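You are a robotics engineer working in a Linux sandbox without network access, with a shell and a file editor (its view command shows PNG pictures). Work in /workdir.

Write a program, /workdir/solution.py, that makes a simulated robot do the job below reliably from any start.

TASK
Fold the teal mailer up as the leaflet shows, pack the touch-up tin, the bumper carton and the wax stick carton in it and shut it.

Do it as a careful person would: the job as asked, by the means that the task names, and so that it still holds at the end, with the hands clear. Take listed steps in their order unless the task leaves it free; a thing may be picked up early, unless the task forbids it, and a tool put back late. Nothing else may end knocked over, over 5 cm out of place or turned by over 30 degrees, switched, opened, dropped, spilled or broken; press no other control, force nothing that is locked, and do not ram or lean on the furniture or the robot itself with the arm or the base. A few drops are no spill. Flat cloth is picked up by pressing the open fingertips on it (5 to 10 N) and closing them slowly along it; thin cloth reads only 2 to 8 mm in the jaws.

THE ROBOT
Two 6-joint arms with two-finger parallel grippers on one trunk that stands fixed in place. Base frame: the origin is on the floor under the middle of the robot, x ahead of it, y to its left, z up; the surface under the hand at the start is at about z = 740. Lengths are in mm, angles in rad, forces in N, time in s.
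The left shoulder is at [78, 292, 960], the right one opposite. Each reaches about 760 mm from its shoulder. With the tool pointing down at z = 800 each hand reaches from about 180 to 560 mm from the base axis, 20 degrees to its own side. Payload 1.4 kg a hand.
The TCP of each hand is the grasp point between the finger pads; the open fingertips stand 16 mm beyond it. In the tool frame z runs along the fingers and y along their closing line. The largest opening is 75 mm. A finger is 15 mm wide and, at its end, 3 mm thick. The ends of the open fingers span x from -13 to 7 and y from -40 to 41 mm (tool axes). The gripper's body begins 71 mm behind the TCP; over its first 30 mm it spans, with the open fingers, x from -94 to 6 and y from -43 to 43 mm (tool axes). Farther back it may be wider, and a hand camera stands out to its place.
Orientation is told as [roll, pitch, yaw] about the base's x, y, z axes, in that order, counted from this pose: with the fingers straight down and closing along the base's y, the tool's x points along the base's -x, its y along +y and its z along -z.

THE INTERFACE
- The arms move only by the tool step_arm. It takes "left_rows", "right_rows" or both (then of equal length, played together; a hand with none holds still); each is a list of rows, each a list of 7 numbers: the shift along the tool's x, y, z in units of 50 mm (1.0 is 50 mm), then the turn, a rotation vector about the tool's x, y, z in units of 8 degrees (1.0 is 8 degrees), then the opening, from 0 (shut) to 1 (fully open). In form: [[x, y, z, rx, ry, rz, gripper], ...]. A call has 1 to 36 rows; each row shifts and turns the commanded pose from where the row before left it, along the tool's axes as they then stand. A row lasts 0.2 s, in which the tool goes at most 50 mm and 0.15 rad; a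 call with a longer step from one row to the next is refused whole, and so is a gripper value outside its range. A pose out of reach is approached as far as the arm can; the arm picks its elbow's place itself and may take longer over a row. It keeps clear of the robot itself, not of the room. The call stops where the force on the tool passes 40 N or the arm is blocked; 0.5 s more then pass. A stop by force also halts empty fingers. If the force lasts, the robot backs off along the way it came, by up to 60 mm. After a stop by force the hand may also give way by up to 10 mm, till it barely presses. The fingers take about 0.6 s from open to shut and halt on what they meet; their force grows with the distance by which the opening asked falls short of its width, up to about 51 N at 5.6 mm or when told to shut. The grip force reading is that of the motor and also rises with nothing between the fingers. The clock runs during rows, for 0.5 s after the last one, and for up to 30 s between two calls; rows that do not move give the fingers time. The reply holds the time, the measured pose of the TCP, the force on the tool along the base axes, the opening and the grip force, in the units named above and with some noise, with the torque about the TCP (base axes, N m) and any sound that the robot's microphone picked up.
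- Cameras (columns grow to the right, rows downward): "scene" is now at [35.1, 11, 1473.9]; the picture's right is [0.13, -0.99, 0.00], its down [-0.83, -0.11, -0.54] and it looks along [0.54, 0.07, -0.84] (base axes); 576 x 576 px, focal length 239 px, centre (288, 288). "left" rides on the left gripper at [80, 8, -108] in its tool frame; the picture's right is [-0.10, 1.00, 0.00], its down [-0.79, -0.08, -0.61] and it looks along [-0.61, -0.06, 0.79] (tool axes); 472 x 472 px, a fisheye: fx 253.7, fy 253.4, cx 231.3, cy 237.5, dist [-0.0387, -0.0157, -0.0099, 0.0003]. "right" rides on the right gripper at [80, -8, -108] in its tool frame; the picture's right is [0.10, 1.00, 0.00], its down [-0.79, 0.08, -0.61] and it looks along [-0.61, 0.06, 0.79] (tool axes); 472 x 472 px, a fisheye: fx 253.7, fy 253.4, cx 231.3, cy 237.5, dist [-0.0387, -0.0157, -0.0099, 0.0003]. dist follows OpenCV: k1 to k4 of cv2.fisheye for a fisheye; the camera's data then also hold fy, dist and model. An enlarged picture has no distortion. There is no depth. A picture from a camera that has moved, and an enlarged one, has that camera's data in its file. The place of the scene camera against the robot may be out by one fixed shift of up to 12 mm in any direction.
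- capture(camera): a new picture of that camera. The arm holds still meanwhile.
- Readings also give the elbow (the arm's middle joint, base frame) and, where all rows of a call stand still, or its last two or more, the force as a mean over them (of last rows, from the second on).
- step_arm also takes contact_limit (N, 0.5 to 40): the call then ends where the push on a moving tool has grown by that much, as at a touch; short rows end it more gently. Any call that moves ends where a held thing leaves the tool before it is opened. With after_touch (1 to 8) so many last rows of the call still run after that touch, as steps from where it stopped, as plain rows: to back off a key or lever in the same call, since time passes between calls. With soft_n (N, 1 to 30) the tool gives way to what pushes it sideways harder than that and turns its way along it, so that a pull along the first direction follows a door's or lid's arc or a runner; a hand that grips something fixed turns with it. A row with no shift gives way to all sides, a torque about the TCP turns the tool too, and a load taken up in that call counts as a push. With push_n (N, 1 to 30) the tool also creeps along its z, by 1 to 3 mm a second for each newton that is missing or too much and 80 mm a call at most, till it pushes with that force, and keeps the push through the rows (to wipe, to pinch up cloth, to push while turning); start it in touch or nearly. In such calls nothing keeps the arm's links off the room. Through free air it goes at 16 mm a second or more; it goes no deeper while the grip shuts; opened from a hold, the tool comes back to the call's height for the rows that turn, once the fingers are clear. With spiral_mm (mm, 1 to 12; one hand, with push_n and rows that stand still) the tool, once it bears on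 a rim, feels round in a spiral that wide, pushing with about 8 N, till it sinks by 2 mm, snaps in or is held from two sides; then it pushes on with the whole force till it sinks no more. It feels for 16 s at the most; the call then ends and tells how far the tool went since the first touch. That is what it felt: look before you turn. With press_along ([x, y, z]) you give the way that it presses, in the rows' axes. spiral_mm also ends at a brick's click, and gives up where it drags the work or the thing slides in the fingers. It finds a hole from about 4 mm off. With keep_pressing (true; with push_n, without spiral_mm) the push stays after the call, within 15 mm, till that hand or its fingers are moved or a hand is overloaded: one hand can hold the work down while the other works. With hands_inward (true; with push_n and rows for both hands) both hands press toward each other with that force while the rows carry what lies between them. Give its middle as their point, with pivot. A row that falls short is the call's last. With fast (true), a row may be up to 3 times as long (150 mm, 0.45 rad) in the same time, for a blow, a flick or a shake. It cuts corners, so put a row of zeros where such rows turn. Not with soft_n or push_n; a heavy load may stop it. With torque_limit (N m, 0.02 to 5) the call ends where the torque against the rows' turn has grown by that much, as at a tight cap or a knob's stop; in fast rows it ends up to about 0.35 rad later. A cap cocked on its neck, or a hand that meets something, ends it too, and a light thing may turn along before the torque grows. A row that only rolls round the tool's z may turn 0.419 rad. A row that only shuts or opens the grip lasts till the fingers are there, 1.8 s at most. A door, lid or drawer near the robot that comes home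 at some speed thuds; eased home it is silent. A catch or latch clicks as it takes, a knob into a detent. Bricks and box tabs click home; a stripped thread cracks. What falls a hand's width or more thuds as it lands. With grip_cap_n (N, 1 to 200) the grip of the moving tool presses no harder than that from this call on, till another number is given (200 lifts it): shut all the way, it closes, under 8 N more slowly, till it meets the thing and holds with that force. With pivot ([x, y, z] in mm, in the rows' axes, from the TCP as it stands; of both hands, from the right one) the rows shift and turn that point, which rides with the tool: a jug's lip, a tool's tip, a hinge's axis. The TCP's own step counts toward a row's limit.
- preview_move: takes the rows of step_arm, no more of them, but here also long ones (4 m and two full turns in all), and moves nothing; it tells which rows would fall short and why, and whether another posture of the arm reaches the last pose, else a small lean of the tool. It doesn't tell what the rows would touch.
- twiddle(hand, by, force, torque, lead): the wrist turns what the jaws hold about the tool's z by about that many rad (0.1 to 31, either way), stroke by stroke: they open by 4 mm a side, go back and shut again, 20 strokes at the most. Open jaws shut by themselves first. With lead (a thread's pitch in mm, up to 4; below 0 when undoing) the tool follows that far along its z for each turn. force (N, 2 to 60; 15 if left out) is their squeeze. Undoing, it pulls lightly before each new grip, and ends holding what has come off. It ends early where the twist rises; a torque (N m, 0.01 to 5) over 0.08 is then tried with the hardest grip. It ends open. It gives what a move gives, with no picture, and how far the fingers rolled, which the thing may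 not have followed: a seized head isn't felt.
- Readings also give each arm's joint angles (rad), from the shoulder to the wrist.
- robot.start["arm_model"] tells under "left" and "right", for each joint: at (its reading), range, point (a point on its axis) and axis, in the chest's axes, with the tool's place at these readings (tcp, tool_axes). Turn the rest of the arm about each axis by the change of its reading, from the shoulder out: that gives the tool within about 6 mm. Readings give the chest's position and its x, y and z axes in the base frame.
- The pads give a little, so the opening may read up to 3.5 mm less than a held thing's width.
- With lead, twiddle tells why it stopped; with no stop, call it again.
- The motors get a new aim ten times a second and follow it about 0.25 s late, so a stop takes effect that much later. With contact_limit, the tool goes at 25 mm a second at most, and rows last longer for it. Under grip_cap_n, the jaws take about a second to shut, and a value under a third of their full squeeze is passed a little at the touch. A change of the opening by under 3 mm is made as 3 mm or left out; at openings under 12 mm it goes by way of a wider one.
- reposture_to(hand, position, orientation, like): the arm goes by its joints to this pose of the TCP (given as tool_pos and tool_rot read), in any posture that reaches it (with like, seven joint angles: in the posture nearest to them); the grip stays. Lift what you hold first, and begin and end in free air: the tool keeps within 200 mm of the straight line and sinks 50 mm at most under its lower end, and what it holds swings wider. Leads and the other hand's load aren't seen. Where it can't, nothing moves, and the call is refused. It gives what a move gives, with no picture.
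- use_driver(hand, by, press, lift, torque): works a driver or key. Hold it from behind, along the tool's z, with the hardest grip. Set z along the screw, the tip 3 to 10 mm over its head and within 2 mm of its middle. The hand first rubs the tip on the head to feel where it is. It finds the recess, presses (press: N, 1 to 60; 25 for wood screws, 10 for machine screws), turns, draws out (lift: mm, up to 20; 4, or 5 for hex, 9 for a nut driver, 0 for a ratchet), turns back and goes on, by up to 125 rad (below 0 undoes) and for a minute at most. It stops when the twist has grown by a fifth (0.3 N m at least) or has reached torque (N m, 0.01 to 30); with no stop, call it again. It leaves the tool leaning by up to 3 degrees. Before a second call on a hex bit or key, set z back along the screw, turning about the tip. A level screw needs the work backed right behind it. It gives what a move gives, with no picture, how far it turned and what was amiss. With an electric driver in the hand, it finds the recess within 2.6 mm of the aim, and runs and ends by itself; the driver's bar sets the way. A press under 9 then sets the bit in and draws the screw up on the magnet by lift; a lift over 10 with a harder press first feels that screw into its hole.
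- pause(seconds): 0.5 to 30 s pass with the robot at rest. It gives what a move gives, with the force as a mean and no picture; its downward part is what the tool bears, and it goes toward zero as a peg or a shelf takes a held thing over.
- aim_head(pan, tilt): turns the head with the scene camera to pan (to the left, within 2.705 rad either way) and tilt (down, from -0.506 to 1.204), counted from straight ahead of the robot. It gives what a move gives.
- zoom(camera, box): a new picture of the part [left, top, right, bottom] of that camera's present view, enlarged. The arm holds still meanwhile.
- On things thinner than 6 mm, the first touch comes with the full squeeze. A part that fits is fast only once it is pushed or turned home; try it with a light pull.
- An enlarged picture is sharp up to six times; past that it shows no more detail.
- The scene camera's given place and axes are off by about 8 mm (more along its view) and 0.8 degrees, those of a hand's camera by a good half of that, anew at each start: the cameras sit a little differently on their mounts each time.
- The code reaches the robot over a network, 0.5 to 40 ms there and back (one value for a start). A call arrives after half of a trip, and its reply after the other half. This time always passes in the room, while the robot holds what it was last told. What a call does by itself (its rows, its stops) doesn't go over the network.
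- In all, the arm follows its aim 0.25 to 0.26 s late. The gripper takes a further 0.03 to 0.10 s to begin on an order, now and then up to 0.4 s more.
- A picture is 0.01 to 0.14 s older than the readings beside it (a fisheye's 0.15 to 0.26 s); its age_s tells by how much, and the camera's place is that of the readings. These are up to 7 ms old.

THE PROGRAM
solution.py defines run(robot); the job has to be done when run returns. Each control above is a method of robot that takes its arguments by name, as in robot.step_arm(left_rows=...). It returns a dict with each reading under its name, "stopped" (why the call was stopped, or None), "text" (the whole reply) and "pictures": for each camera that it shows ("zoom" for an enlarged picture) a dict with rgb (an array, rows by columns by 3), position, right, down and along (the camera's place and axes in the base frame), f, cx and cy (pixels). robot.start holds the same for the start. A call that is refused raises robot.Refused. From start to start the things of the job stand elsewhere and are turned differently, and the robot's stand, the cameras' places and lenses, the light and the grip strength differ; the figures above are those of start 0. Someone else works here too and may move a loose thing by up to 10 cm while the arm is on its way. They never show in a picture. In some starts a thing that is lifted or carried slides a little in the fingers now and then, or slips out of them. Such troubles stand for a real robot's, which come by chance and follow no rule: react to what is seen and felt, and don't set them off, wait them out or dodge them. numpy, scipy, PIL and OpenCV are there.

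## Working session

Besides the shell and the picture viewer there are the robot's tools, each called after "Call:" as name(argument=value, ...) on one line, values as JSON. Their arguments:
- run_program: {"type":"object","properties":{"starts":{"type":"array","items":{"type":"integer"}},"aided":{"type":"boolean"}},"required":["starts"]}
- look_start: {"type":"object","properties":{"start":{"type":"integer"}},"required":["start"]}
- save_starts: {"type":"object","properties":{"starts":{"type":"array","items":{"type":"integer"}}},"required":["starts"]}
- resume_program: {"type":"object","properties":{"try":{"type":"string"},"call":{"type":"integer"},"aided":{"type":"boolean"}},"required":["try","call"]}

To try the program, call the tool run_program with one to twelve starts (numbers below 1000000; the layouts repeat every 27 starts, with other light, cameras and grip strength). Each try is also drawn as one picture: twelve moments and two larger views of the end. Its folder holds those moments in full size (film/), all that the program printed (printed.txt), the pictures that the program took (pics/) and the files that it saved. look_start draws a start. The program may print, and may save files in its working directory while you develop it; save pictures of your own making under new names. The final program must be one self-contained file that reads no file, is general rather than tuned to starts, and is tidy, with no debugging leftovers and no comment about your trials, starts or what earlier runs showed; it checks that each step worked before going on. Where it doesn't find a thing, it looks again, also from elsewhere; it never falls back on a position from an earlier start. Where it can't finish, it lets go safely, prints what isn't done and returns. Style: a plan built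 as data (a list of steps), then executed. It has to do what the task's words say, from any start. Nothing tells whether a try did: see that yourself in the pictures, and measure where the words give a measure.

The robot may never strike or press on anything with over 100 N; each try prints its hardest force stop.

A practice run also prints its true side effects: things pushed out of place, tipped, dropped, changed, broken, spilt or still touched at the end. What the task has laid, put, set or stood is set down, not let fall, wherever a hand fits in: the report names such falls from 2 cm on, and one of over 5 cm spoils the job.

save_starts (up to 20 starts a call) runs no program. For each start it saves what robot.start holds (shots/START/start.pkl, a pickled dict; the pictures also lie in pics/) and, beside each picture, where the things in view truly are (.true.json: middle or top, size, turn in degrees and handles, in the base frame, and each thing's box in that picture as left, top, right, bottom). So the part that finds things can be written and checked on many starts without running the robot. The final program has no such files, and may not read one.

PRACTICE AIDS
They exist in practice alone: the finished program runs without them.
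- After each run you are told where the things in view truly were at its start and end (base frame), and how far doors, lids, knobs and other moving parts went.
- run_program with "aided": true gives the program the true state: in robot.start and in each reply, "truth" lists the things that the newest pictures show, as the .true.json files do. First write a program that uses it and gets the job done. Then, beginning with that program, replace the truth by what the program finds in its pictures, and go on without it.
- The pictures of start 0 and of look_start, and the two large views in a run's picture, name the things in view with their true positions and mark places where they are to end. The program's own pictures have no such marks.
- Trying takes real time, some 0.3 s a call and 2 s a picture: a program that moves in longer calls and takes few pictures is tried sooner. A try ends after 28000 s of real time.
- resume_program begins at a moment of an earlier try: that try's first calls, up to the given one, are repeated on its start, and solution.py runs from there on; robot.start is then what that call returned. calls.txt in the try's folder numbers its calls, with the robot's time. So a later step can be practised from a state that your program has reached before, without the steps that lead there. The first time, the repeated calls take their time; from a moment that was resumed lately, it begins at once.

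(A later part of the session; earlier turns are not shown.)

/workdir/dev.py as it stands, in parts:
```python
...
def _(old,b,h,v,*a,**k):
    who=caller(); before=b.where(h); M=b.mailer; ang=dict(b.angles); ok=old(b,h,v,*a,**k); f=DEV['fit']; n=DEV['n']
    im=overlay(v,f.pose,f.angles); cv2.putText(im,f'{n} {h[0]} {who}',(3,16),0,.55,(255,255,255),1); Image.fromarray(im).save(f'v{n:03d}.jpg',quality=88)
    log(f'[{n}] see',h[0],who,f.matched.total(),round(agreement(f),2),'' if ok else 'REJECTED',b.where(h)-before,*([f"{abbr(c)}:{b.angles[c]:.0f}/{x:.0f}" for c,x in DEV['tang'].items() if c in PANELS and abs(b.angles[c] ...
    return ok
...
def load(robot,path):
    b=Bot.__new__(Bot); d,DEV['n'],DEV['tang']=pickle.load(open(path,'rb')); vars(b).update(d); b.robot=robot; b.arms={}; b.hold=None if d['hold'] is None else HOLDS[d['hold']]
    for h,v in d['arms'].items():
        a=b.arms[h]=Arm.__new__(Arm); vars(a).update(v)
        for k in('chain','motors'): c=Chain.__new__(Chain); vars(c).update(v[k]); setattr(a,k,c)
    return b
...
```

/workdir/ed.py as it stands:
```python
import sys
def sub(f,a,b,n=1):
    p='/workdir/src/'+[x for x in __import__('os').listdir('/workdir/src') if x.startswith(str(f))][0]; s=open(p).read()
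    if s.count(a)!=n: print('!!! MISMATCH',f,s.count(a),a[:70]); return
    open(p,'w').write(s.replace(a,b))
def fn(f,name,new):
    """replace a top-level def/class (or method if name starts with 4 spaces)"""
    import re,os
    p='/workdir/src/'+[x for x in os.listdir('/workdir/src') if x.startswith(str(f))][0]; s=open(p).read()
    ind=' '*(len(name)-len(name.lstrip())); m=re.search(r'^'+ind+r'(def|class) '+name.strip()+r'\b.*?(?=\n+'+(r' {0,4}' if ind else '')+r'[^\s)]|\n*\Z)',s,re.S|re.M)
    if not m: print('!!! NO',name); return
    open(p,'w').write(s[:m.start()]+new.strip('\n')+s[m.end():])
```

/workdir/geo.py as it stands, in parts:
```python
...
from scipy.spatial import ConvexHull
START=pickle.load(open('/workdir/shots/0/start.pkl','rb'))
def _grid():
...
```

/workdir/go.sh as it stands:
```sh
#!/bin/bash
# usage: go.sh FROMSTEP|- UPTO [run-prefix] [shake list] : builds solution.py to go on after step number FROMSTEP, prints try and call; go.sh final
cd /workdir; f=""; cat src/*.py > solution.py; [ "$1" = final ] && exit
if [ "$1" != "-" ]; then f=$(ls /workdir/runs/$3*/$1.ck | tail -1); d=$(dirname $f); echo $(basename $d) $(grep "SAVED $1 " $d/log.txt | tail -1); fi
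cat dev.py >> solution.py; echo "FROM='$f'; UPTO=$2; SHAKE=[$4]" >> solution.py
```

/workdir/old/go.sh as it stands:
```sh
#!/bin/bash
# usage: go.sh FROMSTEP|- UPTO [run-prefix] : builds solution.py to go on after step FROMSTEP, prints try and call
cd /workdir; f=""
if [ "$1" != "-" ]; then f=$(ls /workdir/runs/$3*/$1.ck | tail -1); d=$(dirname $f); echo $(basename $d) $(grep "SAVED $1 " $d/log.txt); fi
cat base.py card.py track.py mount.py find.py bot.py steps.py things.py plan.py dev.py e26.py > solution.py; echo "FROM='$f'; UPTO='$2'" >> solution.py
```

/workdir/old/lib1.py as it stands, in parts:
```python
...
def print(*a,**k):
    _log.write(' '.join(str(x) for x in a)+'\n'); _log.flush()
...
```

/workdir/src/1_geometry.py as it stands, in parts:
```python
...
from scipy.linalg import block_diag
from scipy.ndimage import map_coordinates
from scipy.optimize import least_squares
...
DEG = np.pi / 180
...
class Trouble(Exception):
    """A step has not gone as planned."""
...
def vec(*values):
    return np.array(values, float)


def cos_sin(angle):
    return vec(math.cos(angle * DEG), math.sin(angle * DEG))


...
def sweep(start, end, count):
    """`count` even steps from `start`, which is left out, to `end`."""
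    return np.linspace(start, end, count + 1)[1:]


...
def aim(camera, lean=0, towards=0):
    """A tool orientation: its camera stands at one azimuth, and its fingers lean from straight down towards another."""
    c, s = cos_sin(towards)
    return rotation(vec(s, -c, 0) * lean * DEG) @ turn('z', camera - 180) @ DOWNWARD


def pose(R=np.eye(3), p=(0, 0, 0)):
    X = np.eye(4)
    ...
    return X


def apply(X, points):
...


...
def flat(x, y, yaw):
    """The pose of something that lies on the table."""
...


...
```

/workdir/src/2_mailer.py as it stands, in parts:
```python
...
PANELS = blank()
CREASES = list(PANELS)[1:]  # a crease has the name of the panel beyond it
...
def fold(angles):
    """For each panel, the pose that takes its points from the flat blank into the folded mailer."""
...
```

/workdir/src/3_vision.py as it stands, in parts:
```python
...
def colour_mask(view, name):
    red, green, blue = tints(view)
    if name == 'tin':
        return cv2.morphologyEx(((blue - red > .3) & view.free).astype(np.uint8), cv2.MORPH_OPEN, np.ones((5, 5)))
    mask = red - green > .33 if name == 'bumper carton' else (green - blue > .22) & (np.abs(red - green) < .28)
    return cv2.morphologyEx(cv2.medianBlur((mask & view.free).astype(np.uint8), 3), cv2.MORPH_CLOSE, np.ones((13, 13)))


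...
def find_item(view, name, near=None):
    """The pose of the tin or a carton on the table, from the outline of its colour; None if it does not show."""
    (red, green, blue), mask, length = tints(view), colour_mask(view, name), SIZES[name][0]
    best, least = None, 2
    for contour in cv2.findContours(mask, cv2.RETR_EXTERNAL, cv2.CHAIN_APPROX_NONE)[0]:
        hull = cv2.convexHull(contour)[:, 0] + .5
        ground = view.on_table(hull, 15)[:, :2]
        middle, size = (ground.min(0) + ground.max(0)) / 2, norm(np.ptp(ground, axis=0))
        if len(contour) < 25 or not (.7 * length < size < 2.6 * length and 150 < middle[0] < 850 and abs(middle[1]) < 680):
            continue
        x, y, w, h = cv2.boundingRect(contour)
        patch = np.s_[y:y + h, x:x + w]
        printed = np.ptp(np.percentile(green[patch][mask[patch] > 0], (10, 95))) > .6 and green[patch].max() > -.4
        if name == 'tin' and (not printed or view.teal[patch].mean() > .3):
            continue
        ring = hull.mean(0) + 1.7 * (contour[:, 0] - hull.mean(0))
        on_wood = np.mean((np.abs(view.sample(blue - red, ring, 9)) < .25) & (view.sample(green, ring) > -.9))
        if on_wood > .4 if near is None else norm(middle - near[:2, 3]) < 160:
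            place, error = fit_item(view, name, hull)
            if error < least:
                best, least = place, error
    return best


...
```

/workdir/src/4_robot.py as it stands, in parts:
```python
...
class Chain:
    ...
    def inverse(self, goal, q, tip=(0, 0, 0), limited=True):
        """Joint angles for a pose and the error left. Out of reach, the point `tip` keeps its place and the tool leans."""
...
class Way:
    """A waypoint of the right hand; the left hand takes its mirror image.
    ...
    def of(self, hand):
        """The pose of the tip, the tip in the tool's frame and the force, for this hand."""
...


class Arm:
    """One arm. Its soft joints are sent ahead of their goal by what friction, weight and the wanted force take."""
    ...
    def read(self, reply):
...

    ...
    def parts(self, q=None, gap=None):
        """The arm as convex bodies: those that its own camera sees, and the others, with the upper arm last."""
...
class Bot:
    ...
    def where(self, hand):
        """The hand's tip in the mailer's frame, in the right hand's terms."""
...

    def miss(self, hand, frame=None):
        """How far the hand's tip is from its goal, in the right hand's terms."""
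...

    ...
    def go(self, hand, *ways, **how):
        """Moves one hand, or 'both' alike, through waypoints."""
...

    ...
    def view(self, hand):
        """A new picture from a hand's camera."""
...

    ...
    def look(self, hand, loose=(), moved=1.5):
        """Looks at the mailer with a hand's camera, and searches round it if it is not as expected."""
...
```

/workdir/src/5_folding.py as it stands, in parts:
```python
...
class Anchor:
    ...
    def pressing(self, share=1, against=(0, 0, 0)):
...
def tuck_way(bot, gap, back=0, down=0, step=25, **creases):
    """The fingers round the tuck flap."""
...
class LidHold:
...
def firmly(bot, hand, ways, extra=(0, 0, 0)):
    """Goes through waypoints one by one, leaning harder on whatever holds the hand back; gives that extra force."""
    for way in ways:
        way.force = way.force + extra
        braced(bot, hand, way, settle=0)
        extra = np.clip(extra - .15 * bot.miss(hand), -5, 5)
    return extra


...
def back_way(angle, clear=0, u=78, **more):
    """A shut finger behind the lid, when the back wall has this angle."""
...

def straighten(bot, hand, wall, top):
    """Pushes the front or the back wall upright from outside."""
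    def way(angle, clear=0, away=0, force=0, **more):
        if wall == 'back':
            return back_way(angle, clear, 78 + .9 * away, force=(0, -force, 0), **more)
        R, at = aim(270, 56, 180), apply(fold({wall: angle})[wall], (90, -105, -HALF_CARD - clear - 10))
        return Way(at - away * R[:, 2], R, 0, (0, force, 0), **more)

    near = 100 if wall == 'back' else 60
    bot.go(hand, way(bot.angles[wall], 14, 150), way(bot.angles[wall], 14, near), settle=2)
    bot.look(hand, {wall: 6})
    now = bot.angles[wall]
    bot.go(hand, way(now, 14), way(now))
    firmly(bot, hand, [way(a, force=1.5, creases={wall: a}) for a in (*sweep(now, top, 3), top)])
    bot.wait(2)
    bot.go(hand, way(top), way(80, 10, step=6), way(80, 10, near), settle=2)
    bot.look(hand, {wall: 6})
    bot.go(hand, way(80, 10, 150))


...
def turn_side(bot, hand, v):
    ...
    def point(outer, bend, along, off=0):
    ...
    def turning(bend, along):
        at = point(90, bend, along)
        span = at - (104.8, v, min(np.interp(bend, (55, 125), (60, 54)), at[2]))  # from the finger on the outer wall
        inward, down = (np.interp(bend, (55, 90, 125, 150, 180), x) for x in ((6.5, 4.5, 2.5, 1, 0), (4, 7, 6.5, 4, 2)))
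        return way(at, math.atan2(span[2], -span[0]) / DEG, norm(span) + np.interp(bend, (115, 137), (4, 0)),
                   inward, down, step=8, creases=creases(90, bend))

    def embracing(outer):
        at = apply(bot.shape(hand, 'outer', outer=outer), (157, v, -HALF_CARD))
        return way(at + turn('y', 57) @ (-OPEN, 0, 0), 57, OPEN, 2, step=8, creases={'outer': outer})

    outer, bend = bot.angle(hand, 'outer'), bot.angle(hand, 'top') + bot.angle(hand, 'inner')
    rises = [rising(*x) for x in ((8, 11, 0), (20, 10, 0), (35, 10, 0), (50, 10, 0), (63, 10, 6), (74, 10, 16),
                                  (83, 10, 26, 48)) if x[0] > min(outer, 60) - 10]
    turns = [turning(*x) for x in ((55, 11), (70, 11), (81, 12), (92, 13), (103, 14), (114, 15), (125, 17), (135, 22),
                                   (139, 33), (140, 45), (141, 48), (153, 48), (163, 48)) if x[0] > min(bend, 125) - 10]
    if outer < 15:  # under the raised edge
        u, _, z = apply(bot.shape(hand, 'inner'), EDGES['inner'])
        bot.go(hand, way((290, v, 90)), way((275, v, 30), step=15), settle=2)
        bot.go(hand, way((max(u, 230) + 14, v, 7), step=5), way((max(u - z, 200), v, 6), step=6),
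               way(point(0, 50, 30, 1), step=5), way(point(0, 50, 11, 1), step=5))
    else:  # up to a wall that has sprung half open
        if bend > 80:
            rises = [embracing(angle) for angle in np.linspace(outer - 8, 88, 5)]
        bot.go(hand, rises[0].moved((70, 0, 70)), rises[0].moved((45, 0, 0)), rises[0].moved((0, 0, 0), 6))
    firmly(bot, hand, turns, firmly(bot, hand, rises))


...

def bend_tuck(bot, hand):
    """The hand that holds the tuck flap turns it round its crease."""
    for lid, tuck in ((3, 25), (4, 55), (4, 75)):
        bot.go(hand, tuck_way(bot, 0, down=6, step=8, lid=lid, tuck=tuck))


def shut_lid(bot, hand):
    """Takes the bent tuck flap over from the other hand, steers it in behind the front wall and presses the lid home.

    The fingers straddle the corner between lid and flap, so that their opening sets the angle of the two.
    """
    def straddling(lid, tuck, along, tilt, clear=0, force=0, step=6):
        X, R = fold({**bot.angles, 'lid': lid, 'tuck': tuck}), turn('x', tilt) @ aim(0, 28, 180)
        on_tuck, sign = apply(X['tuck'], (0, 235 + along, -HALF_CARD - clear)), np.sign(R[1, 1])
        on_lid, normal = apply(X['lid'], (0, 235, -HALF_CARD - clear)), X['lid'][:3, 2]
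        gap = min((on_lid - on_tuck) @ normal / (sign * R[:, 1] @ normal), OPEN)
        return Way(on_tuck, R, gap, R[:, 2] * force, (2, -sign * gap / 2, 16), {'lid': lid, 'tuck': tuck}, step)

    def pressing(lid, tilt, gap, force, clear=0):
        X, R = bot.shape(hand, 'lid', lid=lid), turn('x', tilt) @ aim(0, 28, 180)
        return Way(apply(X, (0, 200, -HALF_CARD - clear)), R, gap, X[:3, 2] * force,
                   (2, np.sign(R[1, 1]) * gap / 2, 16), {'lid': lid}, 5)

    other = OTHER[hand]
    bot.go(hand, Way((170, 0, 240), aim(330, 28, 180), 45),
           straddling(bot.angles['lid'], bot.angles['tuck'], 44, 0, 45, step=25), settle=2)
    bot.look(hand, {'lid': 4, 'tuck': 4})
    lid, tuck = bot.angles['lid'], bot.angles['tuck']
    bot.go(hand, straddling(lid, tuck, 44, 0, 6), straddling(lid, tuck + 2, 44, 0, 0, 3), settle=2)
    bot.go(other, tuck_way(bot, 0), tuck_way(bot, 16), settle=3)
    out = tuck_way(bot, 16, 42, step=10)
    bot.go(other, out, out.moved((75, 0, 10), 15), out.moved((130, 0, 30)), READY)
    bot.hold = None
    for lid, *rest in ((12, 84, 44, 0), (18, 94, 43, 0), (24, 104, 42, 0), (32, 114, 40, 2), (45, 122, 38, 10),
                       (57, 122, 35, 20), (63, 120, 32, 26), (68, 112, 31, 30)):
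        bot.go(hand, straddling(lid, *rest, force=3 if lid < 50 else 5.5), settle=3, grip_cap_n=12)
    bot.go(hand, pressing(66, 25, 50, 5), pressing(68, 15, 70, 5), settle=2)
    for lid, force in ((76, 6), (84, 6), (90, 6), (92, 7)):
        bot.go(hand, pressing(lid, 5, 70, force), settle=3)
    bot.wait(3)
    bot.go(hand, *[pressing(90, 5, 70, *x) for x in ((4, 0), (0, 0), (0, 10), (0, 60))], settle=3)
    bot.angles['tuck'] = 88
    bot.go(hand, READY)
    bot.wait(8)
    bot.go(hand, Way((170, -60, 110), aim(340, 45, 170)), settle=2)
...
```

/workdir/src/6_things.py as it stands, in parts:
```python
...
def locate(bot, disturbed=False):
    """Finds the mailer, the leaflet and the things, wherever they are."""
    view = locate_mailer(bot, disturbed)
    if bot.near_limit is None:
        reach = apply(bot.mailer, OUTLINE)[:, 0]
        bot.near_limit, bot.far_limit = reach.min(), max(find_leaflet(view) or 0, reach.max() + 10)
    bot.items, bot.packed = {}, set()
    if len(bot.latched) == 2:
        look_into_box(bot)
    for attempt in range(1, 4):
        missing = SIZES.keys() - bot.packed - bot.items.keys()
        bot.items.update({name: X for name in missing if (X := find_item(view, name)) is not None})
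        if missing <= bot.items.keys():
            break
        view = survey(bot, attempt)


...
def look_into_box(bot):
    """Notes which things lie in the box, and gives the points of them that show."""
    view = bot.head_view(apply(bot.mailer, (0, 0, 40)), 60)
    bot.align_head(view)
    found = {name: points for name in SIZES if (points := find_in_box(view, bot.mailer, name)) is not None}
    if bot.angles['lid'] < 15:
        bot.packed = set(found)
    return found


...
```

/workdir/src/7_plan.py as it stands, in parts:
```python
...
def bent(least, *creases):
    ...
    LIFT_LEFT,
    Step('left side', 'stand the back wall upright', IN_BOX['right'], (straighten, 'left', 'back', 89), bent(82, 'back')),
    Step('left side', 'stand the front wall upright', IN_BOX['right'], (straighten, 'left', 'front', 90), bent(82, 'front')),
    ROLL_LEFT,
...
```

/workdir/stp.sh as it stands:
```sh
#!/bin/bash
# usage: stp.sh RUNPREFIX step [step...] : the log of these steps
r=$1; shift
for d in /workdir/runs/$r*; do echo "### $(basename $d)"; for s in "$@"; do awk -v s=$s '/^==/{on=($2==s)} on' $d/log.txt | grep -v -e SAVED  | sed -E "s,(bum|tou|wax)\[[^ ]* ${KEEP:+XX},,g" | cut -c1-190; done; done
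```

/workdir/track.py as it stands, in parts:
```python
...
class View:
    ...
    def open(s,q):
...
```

View /tmp/a.png

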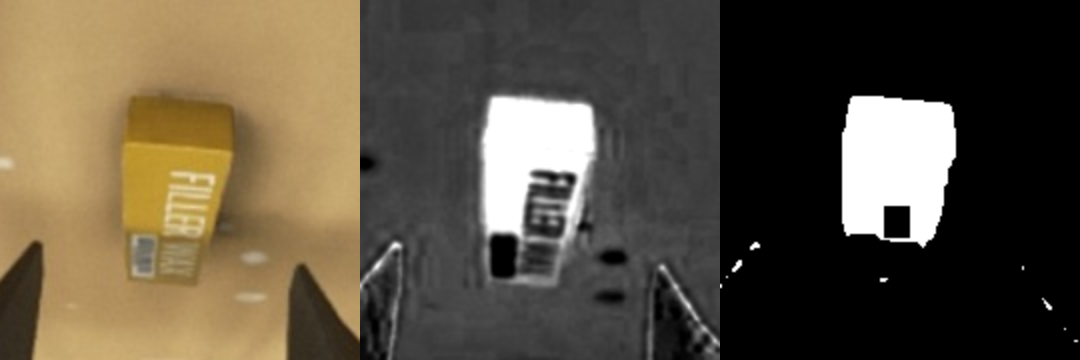

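```bash
cd /workdir && python3 - <<'E'
from ed import *
sub(3,"""    mask = red - green > .33 if name == 'bumper carton' else (green - blue > .22) & (np.abs(red - green) < .28)
    return cv2.morphologyEx(cv2.medianBlur((mask & view.free).astype(np.uint8), 3), cv2.MORPH_CLOSE, np.ones((13, 13)))
""","""    tint = (red - green) / .33 if name == 'bumper carton' else (green - blue) / .22 * (np.abs(red - green) < .28)
    strong, weak = (cv2.medianBlur(((tint > least) & view.free).astype(np.uint8), 3) for least in (1, .55))
    return cv2.morphologyEx(binary_propagation(strong, mask=weak).astype(np.uint8), cv2.MORPH_CLOSE, np.ones((13, 13)))
""")
sub(1,"import map_coordinates","import binary_propagation, map_coordinates")
sub(3,"best, least = None, 2\n","best, least = None, 2 if near is None else 3.5\n")
fn(5,'straighten','''
def straighten(bot, hand, wall):
    """Pushes the front or the back wall upright from outside; any further, and it would bar the inner wall's way."""
    def way(angle, clear=0, away=0, force=0, **more):
        if wall == 'back':
            return back_way(angle, clear, 78 + .9 * away, force=(0, -force, 0), **more)
        R, at = aim(270, 56, 180), vec(90, -77.5 - 69 * cos_sin(angle)[0] - clear, 49)
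        return Way(at - away * R[:, 2], R, 0, (0, force, 0), **more)

    near, top = (100, 88) if wall == 'back' else (60, 87)
    bot.go(hand, way(bot.angles[wall], 14, 150), way(bot.angles[wall], 14, near), settle=2)
    bot.look(hand, {wall: 6})
    for _ in range(3):
        now = bot.angles[wall]
        if now > 86.5:
            break
        bot.go(hand, way(now, 14), way(now, 3, step=6))
        firmly(bot, hand, [way(a, force=1, creases={wall: min(a, 88)}) for a in (*sweep(now, top, 3), top)])
        bot.go(hand, way(top), way(80, 10, step=6), way(80, 10, near), settle=2)
        bot.look(hand, {wall: 6})
        top += 88.5 - bot.angles[wall]
    bot.go(hand, way(80, 10, 150))
''')
sub(7,"'back', 89), bent(82, 'back')","'back'), bent(84, 'back')")
sub(7,"'front', 90), bent(82, 'front')","'front'), bent(84, 'front')")
sub(5,"((8, 11, 0), (20, 10, 0), (35, 10, 0), (50, 10, 0), (63, 10, 6), (74, 10, 16),\n                                  (83, 10, 26, 48))","((8, 12, 0), (20, 12, 0), (35, 12, 0), (50, 12, 0), (63, 12, 6), (74, 12, 16),\n                                  (83, 12, 26, 48))")
sub(5,"((55, 11), (70, 11), (81, 12), (92, 13), (103, 14), (114, 15), (125, 17), (135, 22),","((55, 12), (70, 12), (81, 13), (92, 14), (103, 15), (114, 16), (125, 17), (135, 22),")
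sub(5,"way(point(0, 50, 11, 1), step=5)","way(point(0, 50, 12, 1), step=5)")
sub(5,"(4, 7, 6.5, 4, 2)","(3, 7, 6.5, 4, 2)")
sub(5,"""        extra = np.clip(extra - .15 * bot.miss(hand), -5, 5)
""","""        if norm(bot.miss(hand)) > 20:
            raise Trouble('the card does not give way')
        extra = np.clip(extra - .15 * bot.miss(hand), -5, 5)
""")
s=open('dev.py').read()
s=s.replace("if c in PANELS and abs(b.angles[c]-x)>3] if","if c in PANELS and (abs(b.angles[c]-x)>3 or who.startswith('straigh') and c in('front','back') or who.startswith('shut') and c in('lid','tuck','back'))] if")
open('dev.py','w').write(s)
E
./go.sh - 99; cat > /tmp/ik.py <<'E'
import pickle
exec(''.join(open(f).read() for f in sorted(__import__('glob').glob('/workdir/src/*.py'))))
S=pickle.load(open('/workdir/shots/0/start.pkl','rb'))
class B: pass
b=B(); b.angles=dict.fromkeys(CREASES,0.); b.angles['back']=89
arm=Arm('left',S)
for X0 in (392,410):
 for ap in (70,50,30,10):
  o=[]
  for t in (0,40,75,85,95,105):
    X=fold({**b.angles,'lid':4,'tuck':t})['tuck']; y,z=X[:3,2],-X[:3,:3]@(*cos_sin(ap),0)
    W=Way(apply(X,(50,247,0)),np.c_[np.cross(y,z),y,z]); P,tip,_=W.of('left')
    q,e=arm.chain.inverse(flat(X0,0,-90)@P@pose(p=-tip),arm.home,tip); c=np.vstack(sum(arm.parts(q,0),[])[:-1])
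    o.append(f"t{t}: e{e:.0f} x{c[c[:,2]<1000][:,0].min():.0f} q{np.round(q[3:]/DEG).astype(int).tolist()}".replace(', ',','))
  print(X0,ap,' '.join(o))
print(np.round(arm.chain.limits/DEG))
E
python3 /tmp/ik.py
```

```text
392 70 t0: e0 x416 q[66,75,-57] t40: e0 x251 q[6,101,-60] t75: e0 x158 q[-65,120,-79] t85: e2 x154 q[-85,122,-87] t95: e12 x154 q[-85,124,-89] t105: e21 x155 q[-85,127,-91]
392 50 t0: e0 x397 q[48,55,-60] t40: e0 x247 q[-9,75,-66] t75: e0 x164 q[-76,89,-82] t85: e5 x161 q[-85,90,-88] t95: e13 x161 q[-85,90,-94] t105: e22 x162 q[-85,89,-100]
392 30 t0: e0 x377 q[29,35,-59] t40: e0 x268 q[-24,47,-68] t75: e0 x194 q[-81,55,-84] t85: e4 x193 q[-85,55,-92] t95: e10 x196 q[-85,53,-101] t105: e16 x203 q[-85,48,-110]
392 10 t0: e0 x355 q[-9,16,-42] t40: e0 x281 q[-46,22,-62] t75: e0 x246 q[-81,25,-83] t85: e2 x245 q[-85,25,-92] t95: e4 x247 q[-85,24,-103] t105: e23 x355 q[84,5,115]
410 70 t0: e0 x434 q[69,74,-58] t40: e0 x268 q[6,99,-61] t75: e0 x173 q[-64,117,-80] t85: e1 x168 q[-85,119,-87] t95: e11 x169 q[-85,122,-90] t105: e21 x170 q[-85,124,-92]
410 50 t0: e0 x415 q[51,55,-61] t40: e0 x265 q[-8,74,-67] t75: e0 x180 q[-74,86,-83] t85: e4 x177 q[-85,88,-89] t95: e12 x177 q[-85,88,-94] t105: e21 x178 q[-85,86,-100]
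410 30 t0: e0 x393 q[32,35,-60] t40: e0 x285 q[-22,46,-69] t75: e0 x212 q[-78,53,-84] t85: e3 x210 q[-85,53,-91] t95: e9 x213 q[-85,51,-100] t105: e15 x220 q[-85,47,-110]
410 10 t0: e0 x372 q[-6,15,-43] t40: e0 x299 q[-43,21,-63] t75: e0 x264 q[-78,24,-83] t85: e1 x262 q[-85,24,-90] t95: e3 x265 q[-85,23,-101] t105: e23 x371 q[85,5,115]
[[-148.  173.]
 [ -88.  118.]
 [   2.  175.]
 [ -88.   88.]
 [   2.  178.]
 [-118.  118.]]
```

```bash
cd /workdir && python3 - <<'E'
from ed import *
fn(5,'bend_tuck','''
def bend_tuck(bot, hand):
    """The hand that holds the tuck flap turns it round its crease, without pulling the lid back."""
    lid = 4
    for tuck in sweep(bot.angles['tuck'], 82, 4):
        bot.go(hand, tuck_way(bot, 0, down=6, step=8, lid=lid, tuck=tuck))
        lid = np.clip(lid - .4 * bot.miss(hand)[1], 2, 10)
''')
sub(5,"""    def straddling(lid, tuck, along, tilt, clear=0, force=0, step=6):""","""    def straddling(lid, tuck, along, tilt, clear=0, force=0, back=0, step=6):""")
sub(5,"R[:, 2] * force, (2, -sign","R[:, 2] * force + (0, back, 0), (2, -sign")
sub(5,"""bot.angles['tuck'], 44, 0, 45, step=25)""","""bot.angles['tuck'], 46, 0, 45, step=25)""")
sub(5,"""    bot.go(hand, straddling(lid, tuck, 44, 0, 6), straddling(lid, tuck + 2, 44, 0, 0, 3), settle=2)
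    bot.go(other, tuck_way(bot, 0), tuck_way(bot, 16), settle=3)
    out = tuck_way(bot, 16, 42, step=10)
""","""    bot.go(hand, straddling(lid, tuck, 46, 0, 6), trim=1)
    bot.go(hand, straddling(lid, tuck + 2, 46, 0, 0, 2), straddling(lid, tuck + 2, 46, 0, 0, 4.5, 1), settle=2)
    bot.go(other, tuck_way(bot, 0), tuck_way(bot, 20), settle=3)
    out = tuck_way(bot, 20, 42, step=10)
""")
sub(5,"""    for lid, *rest in ((12, 84, 44, 0), (18, 94, 43, 0), (24, 104, 42, 0), (32, 114, 40, 2), (45, 122, 38, 10),
                       (57, 122, 35, 20), (63, 120, 32, 26), (68, 112, 31, 30)):
        bot.go(hand, straddling(lid, *rest, force=3 if lid < 50 else 5.5), settle=3, grip_cap_n=12)
""","""    bot.look(hand, {'lid': 4, 'tuck': 4}, moved=3)
    lid = bot.angles['lid']
    for tuck in (92, 102, 112, 120):
        lid += 2
        bot.go(hand, straddling(lid, tuck, 46, 0, 0, 5.5, 2 * (tuck < 110)), settle=3, grip_cap_n=12)
    bot.look(hand, {'lid': 4, 'tuck': 4}, moved=3)
    for *rest, force in ((32, 122, 45, 2, 3), (45, 122, 44, 12, 3), (57, 122, 43, 22, 4), (63, 120, 41, 26, 5),
                         (68, 112, 35, 30, 5.5)):
        bot.go(hand, straddling(*rest, force=force), settle=3)
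""")
E
./go.sh 25 27 101_start35
```

```text
101_start35 SAVED 25 583
```

Call:
resume_program(try="101_start35", call=583, aided=true)

```text
start 35: the program ran to its end; ended at 1063 s after 34 calls; force stops 0; side effects: none; picture: runs/102_start35/film.png
truly, at the start (base frame, mm): teal mailer middle [523.0, 59.0, 741.0], turned 59.0 degrees; touch-up tin middle [547.0, 517.0, 751.0], turned -33.0 degrees; teal mailer inside top [519.0, 61.0, 743.0], turned 59.0 degrees; bumper carton middle [380.0, -231.0, 750.0], turned -100.0 degrees; wax stick carton middle [605.0, -267.0, 749.0], turned 40.0 degrees; teal mailer lid middle [368.0, 153.0, 741.0], turned to -0.0 degrees (shut 90.0, open 0.0); teal mailer tuck flap middle [295.0, 197.0, 741.0], turned to -0.0 degrees (shut 90.0, open 0.0); teal mailer left lid wing middle [308.0, 52.0, 741.0], turned to 0.0 degrees (shut 90.0, open 0.0); teal mailer back wall middle [445.0, 106.0, 741.0], turned to -0.0 degrees (shut 90.0, open 0.0); teal mailer left inner wall middle [413.0, -123.0, 741.0], turned to 0.0 degrees (shut 90.0, open 0.0); teal mailer left back ear middle [381.0, -1.0, 741.0], turned to 0.0 degrees (shut 90.0, open 0.0); teal mailer left wall top middle [432.0, -91.0, 741.0], turned to 0.0 degrees (shut 90.0, open 0.0); teal mailer right lid wing middle [429.0, 253.0, 741.0], turned to 0.0 degrees (shut 90.0, open 0.0); teal mailer left outer wall middle [451.0, -59.0, 741.0], turned to -0.0 degrees (shut 90.0, open 0.0); teal mailer right back ear middle [511.0, 213.0, 741.0], turned to 0.0 degrees (shut 90.0, open 0.0); teal mailer left front ear middle [535.0, -94.0, 741.0], turned to -0.0 degrees (shut 90.0, open 0.0)
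truly, at the end (base frame, mm): teal mailer middle [427.0, -2.0, 741.0], turned -88.0 degrees; touch-up tin middle [423.0, 51.0, 754.0], turned -56.0 degrees; teal mailer inside top [431.0, -2.0, 743.0], turned -88.0 degrees; bumper carton middle [434.0, -15.0, 753.0], turned -178.0 degrees; wax stick carton middle [430.0, -65.0, 752.0], turned 0.0 degrees; teal mailer right wall top middle [430.0, -102.0, 811.0], turned to 80.7 degrees (shut 90.0, open 0.0); teal mailer right front ear middle [399.0, -103.0, 775.0], turned to 89.5 degrees (shut 90.0, open 0.0); teal mailer right outer wall middle [430.0, -105.0, 776.0], turned to 89.7 degrees (shut 90.0, open 0.0); teal mailer right inner wall middle [430.0, -98.0, 778.0], turned to 98.6 degrees (shut 90.0, open 0.0); teal mailer right lid wing middle [432.0, -92.0, 783.0], turned to 93.2 degrees (shut 90.0, open 0.0); teal mailer right back ear middle [461.0, -101.0, 774.0], turned to 89.5 degrees (shut 90.0, open 0.0); teal mailer lid middle [428.0, -2.0, 808.0], turned to 91.5 degrees (shut 90.0, open 0.0); teal mailer front wall middle [371.0, -4.0, 776.0], turned to 89.4 degrees (shut 90.0, open 0.0); teal mailer left wall top middle [424.0, 98.0, 811.0], turned to 80.6 degrees (shut 90.0, open 0.0); teal mailer tuck flap middle [374.0, -3.0, 775.0], turned to 88.1 degrees (shut 90.0, open 0.0); teal mailer left outer wall middle [424.0, 102.0, 776.0], turned to 89.7 degrees (shut 90.0, open 0.0)
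truly, parts that move: teal mailer lid turns from 90 (shut) to 0 (open) degrees: -0 at the start, -5.8 to 91.5 on the way, 91.5 at the end; teal mailer tuck flap turns from 90 (shut) to 0 (open) degrees: -0 at the start, -1.9 to 114.7 on the way, 88.1 at the end; teal mailer left lid wing turns from 90 (shut) to 0 (open) degrees: 0 at the start, -0.1 to 172 on the way, 98.8 at the end; teal mailer back wall turns from 90 (shut) to 0 (open) degrees: -0 at the start, -0 to 161.9 on the way, 90.9 at the end; teal mailer left inner wall turns from 90 (shut) to 0 (open) degrees: 0 at the start, 0 to 110.4 on the way, 98.7 at the end; teal mailer left back ear turns from 90 (shut) to 0 (open) degrees: 0 at the start, -76.9 to 162.3 on the way, 89.5 at the end; teal mailer left wall top turns from 90 (shut) to 0 (open) degrees: 0 at the start, -0.4 to 97.9 on the way, 80.6 at the end; teal mailer right lid wing turns from 90 (shut) to 0 (open) degrees: 0 at the start, -25.5 to 162.6 on the way, 93.2 at the end
```

```bash
cd /workdir && ./stp.sh 102 26 27 | sed 's/shut_lid//' | cut -c1-120; ./go.sh 25 27 101_start31
```

```text
### 102_start35
== 26 bend the tuck flap
[584] bend_tuck:4 back=90 front=90 lbe=90 lfe=90 li=99 lo=90 lt=81 lw=99 lid=6 m[432,6]-88 rbe=90 rfe=90 ri=99 ro=90 rt=
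[585] bend_tuck:4 tuck=40 | l [53,32,186] e[3,-5,-1] g2
[586] bend_tuck:4 lid=5 m[432,6]-88t1 tuck=66 | l [53,34,184] e[3,2,1] g2
[587] bend_tuck:4 lid=4 m[433,5]-88t1 tuck=81 | l [53,35,183] e[3,3,3] g2
== 27 shut the lid
[588] :18 m[433,4]-88 | r [0,-2,229] e[0,-1,3] g75
[589] see r :20 147 0.89  [ 3.3 -0.  -2.6] lid:4/3 tuck:75/82 back:89/90 rt:84/81
[591] :22 | r [2,7,196] e[2,-2,-1] g50
[592] :23 | r [-1,11,188] e[-1,3,-1] g46
[593] :24 lid=2 | l [50,44,181] e[0,3,-1] g20
[594] :26 tuck=79 | l [230,-28,190] e[0,2,0] g20
[595] see r :28 165 0.95  [-1.   1.9 -0.6] lid:2/3 tuck:78/79 back:90/90 rt:84/81
[596] :32 lid=6 tuck=89 | r [-5,7,179] e[-5,4,3] g46
[597] :32 tuck=104 | r [-5,7,169] e[-5,6,2] g46
[598] :32 back=91 lid=11 tuck=109 | r [-6,-1,160] e[-6,-2,3] g46
[599] :32 m[435,4]-88 tuck=114 | r [-7,-3,153] e[-7,-4,4] g44
[600] see r :33 173 0.93  [ 0.5 -2.9 -0.3] lid:12/11 tuck:114/114 back:91/91 rt:84/81
[601] :36 lid=23 | r [-7,-23,137] e[-7,3,16] g46
[602] :36 lid=37 m[436,4]-88 | r [-7,-36,118] e[-7,-1,15] g46
[603] :36 lid=49 m[442,7]-88 | r [-9,-37,99] e[-9,2,14] g46
[604] :36 lid=55 m[445,7]-88 | r [-10,-37,90] e[-10,5,14] g46
!! 605 stopped in row 5 (right hand): the held thing left the tool
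[606] :36 lid=60 m[445,7]-89 tuck=113 | r [-11,-39,85] e[-11,9,11] g44
[607] :37 front=89 lid=77 m[428,-1]-88 tuck=100 | r [0,-26,87] e[0,-11,-11] g70
[608] :39 lid=88 m[427,-2]-88 tuck=92 | r [4,-32,73] e[4,-14,-15] g70
[609] :39 lid=91 tuck=88 | r [2,-33,68] e[2,-14,-10] g69
[610] :39  | r [2,-33,67] e[2,-13,-3] g69
[611] :39  | r [2,-33,67] e[2,-13,0] g69
[613] :41 | r [-2,-25,130] e[-2,-4,0] g70
[614] :43  | r [230,-31,191] e[0,-1,1] g70
[616] :45  | r [168,-63,111] e[-2,-3,1] g70
[617] see r :46 329 0.76  [-5.8 11.6  2.1] lid:89/92 tuck:87/88 back:91/91 rt:84/81
101_start31 SAVED 25 504
```

```bash
cd /workdir && python3 - <<'E'
from ed import *
sub(5,"""    bot.look(hand, {'lid': 4, 'tuck': 4}, moved=3)
    lid = bot.angles['lid']
    for tuck in (92, 102, 112, 120):
        lid += 2
        bot.go(hand, straddling(lid, tuck, 46, 0, 0, 5.5, 2 * (tuck < 110)), settle=3, grip_cap_n=12)
    bot.look(hand, {'lid': 4, 'tuck': 4}, moved=3)
    for *rest, force in ((32, 122, 45, 2, 3), (45, 122, 44, 12, 3), (57, 122, 43, 22, 4), (63, 120, 41, 26, 5),
                         (68, 112, 35, 30, 5.5)):
        bot.go(hand, straddling(*rest, force=force), settle=3)
""","""    bot.look(hand, {'lid': 4, 'tuck': 4}, moved=3)
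    for force in (5.5, 7, 8):
        lid = bot.angles['lid']
        for tuck in sweep(bot.angles['tuck'], 121, 4):
            lid += 1.5
            bot.go(hand, straddling(lid, tuck, 46, 0, 0, force, 2 * (tuck < 110)), settle=3, grip_cap_n=12)
        bot.look(hand, {'lid': 5, 'tuck': 6}, moved=3)
        if bot.angles['tuck'] > 108:
            break
    else:
        raise Trouble('the tuck flap would not clear the front wall')
    for *rest, force in ((32, 122, 45, 2, 3), (45, 122, 44, 12, 3), (57, 122, 43, 22, 4), (64, 120, 41, 26, 5),
                         (70, 116, 37, 30, 6), (73, 112, 34, 30, 6)):
        bot.go(hand, straddling(*rest, force=force), settle=3)
        if bot.where(hand)[2] < 80:
            break
""")
sub(5,"pressing(66, 25, 50, 5), pressing(68, 15, 70, 5)","pressing(68, 25, 50, 5), pressing(70, 15, 70, 5)")
sub(6,"""    bot.items, bot.packed = {}, set()
    if len(bot.latched) == 2:
        look_into_box(bot)""","""    bot.items = {}
    if len(bot.latched) == 2 and bot.angles['lid'] < 15 and bot.angles['tuck'] < 15:
        look_into_box(bot)""")
sub(6,"""    if bot.angles['lid'] < 15:
        bot.packed = set(found)
""","""    bot.packed = set(found)
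""")
E
./go.sh - 99
```

```text
(no output)
```

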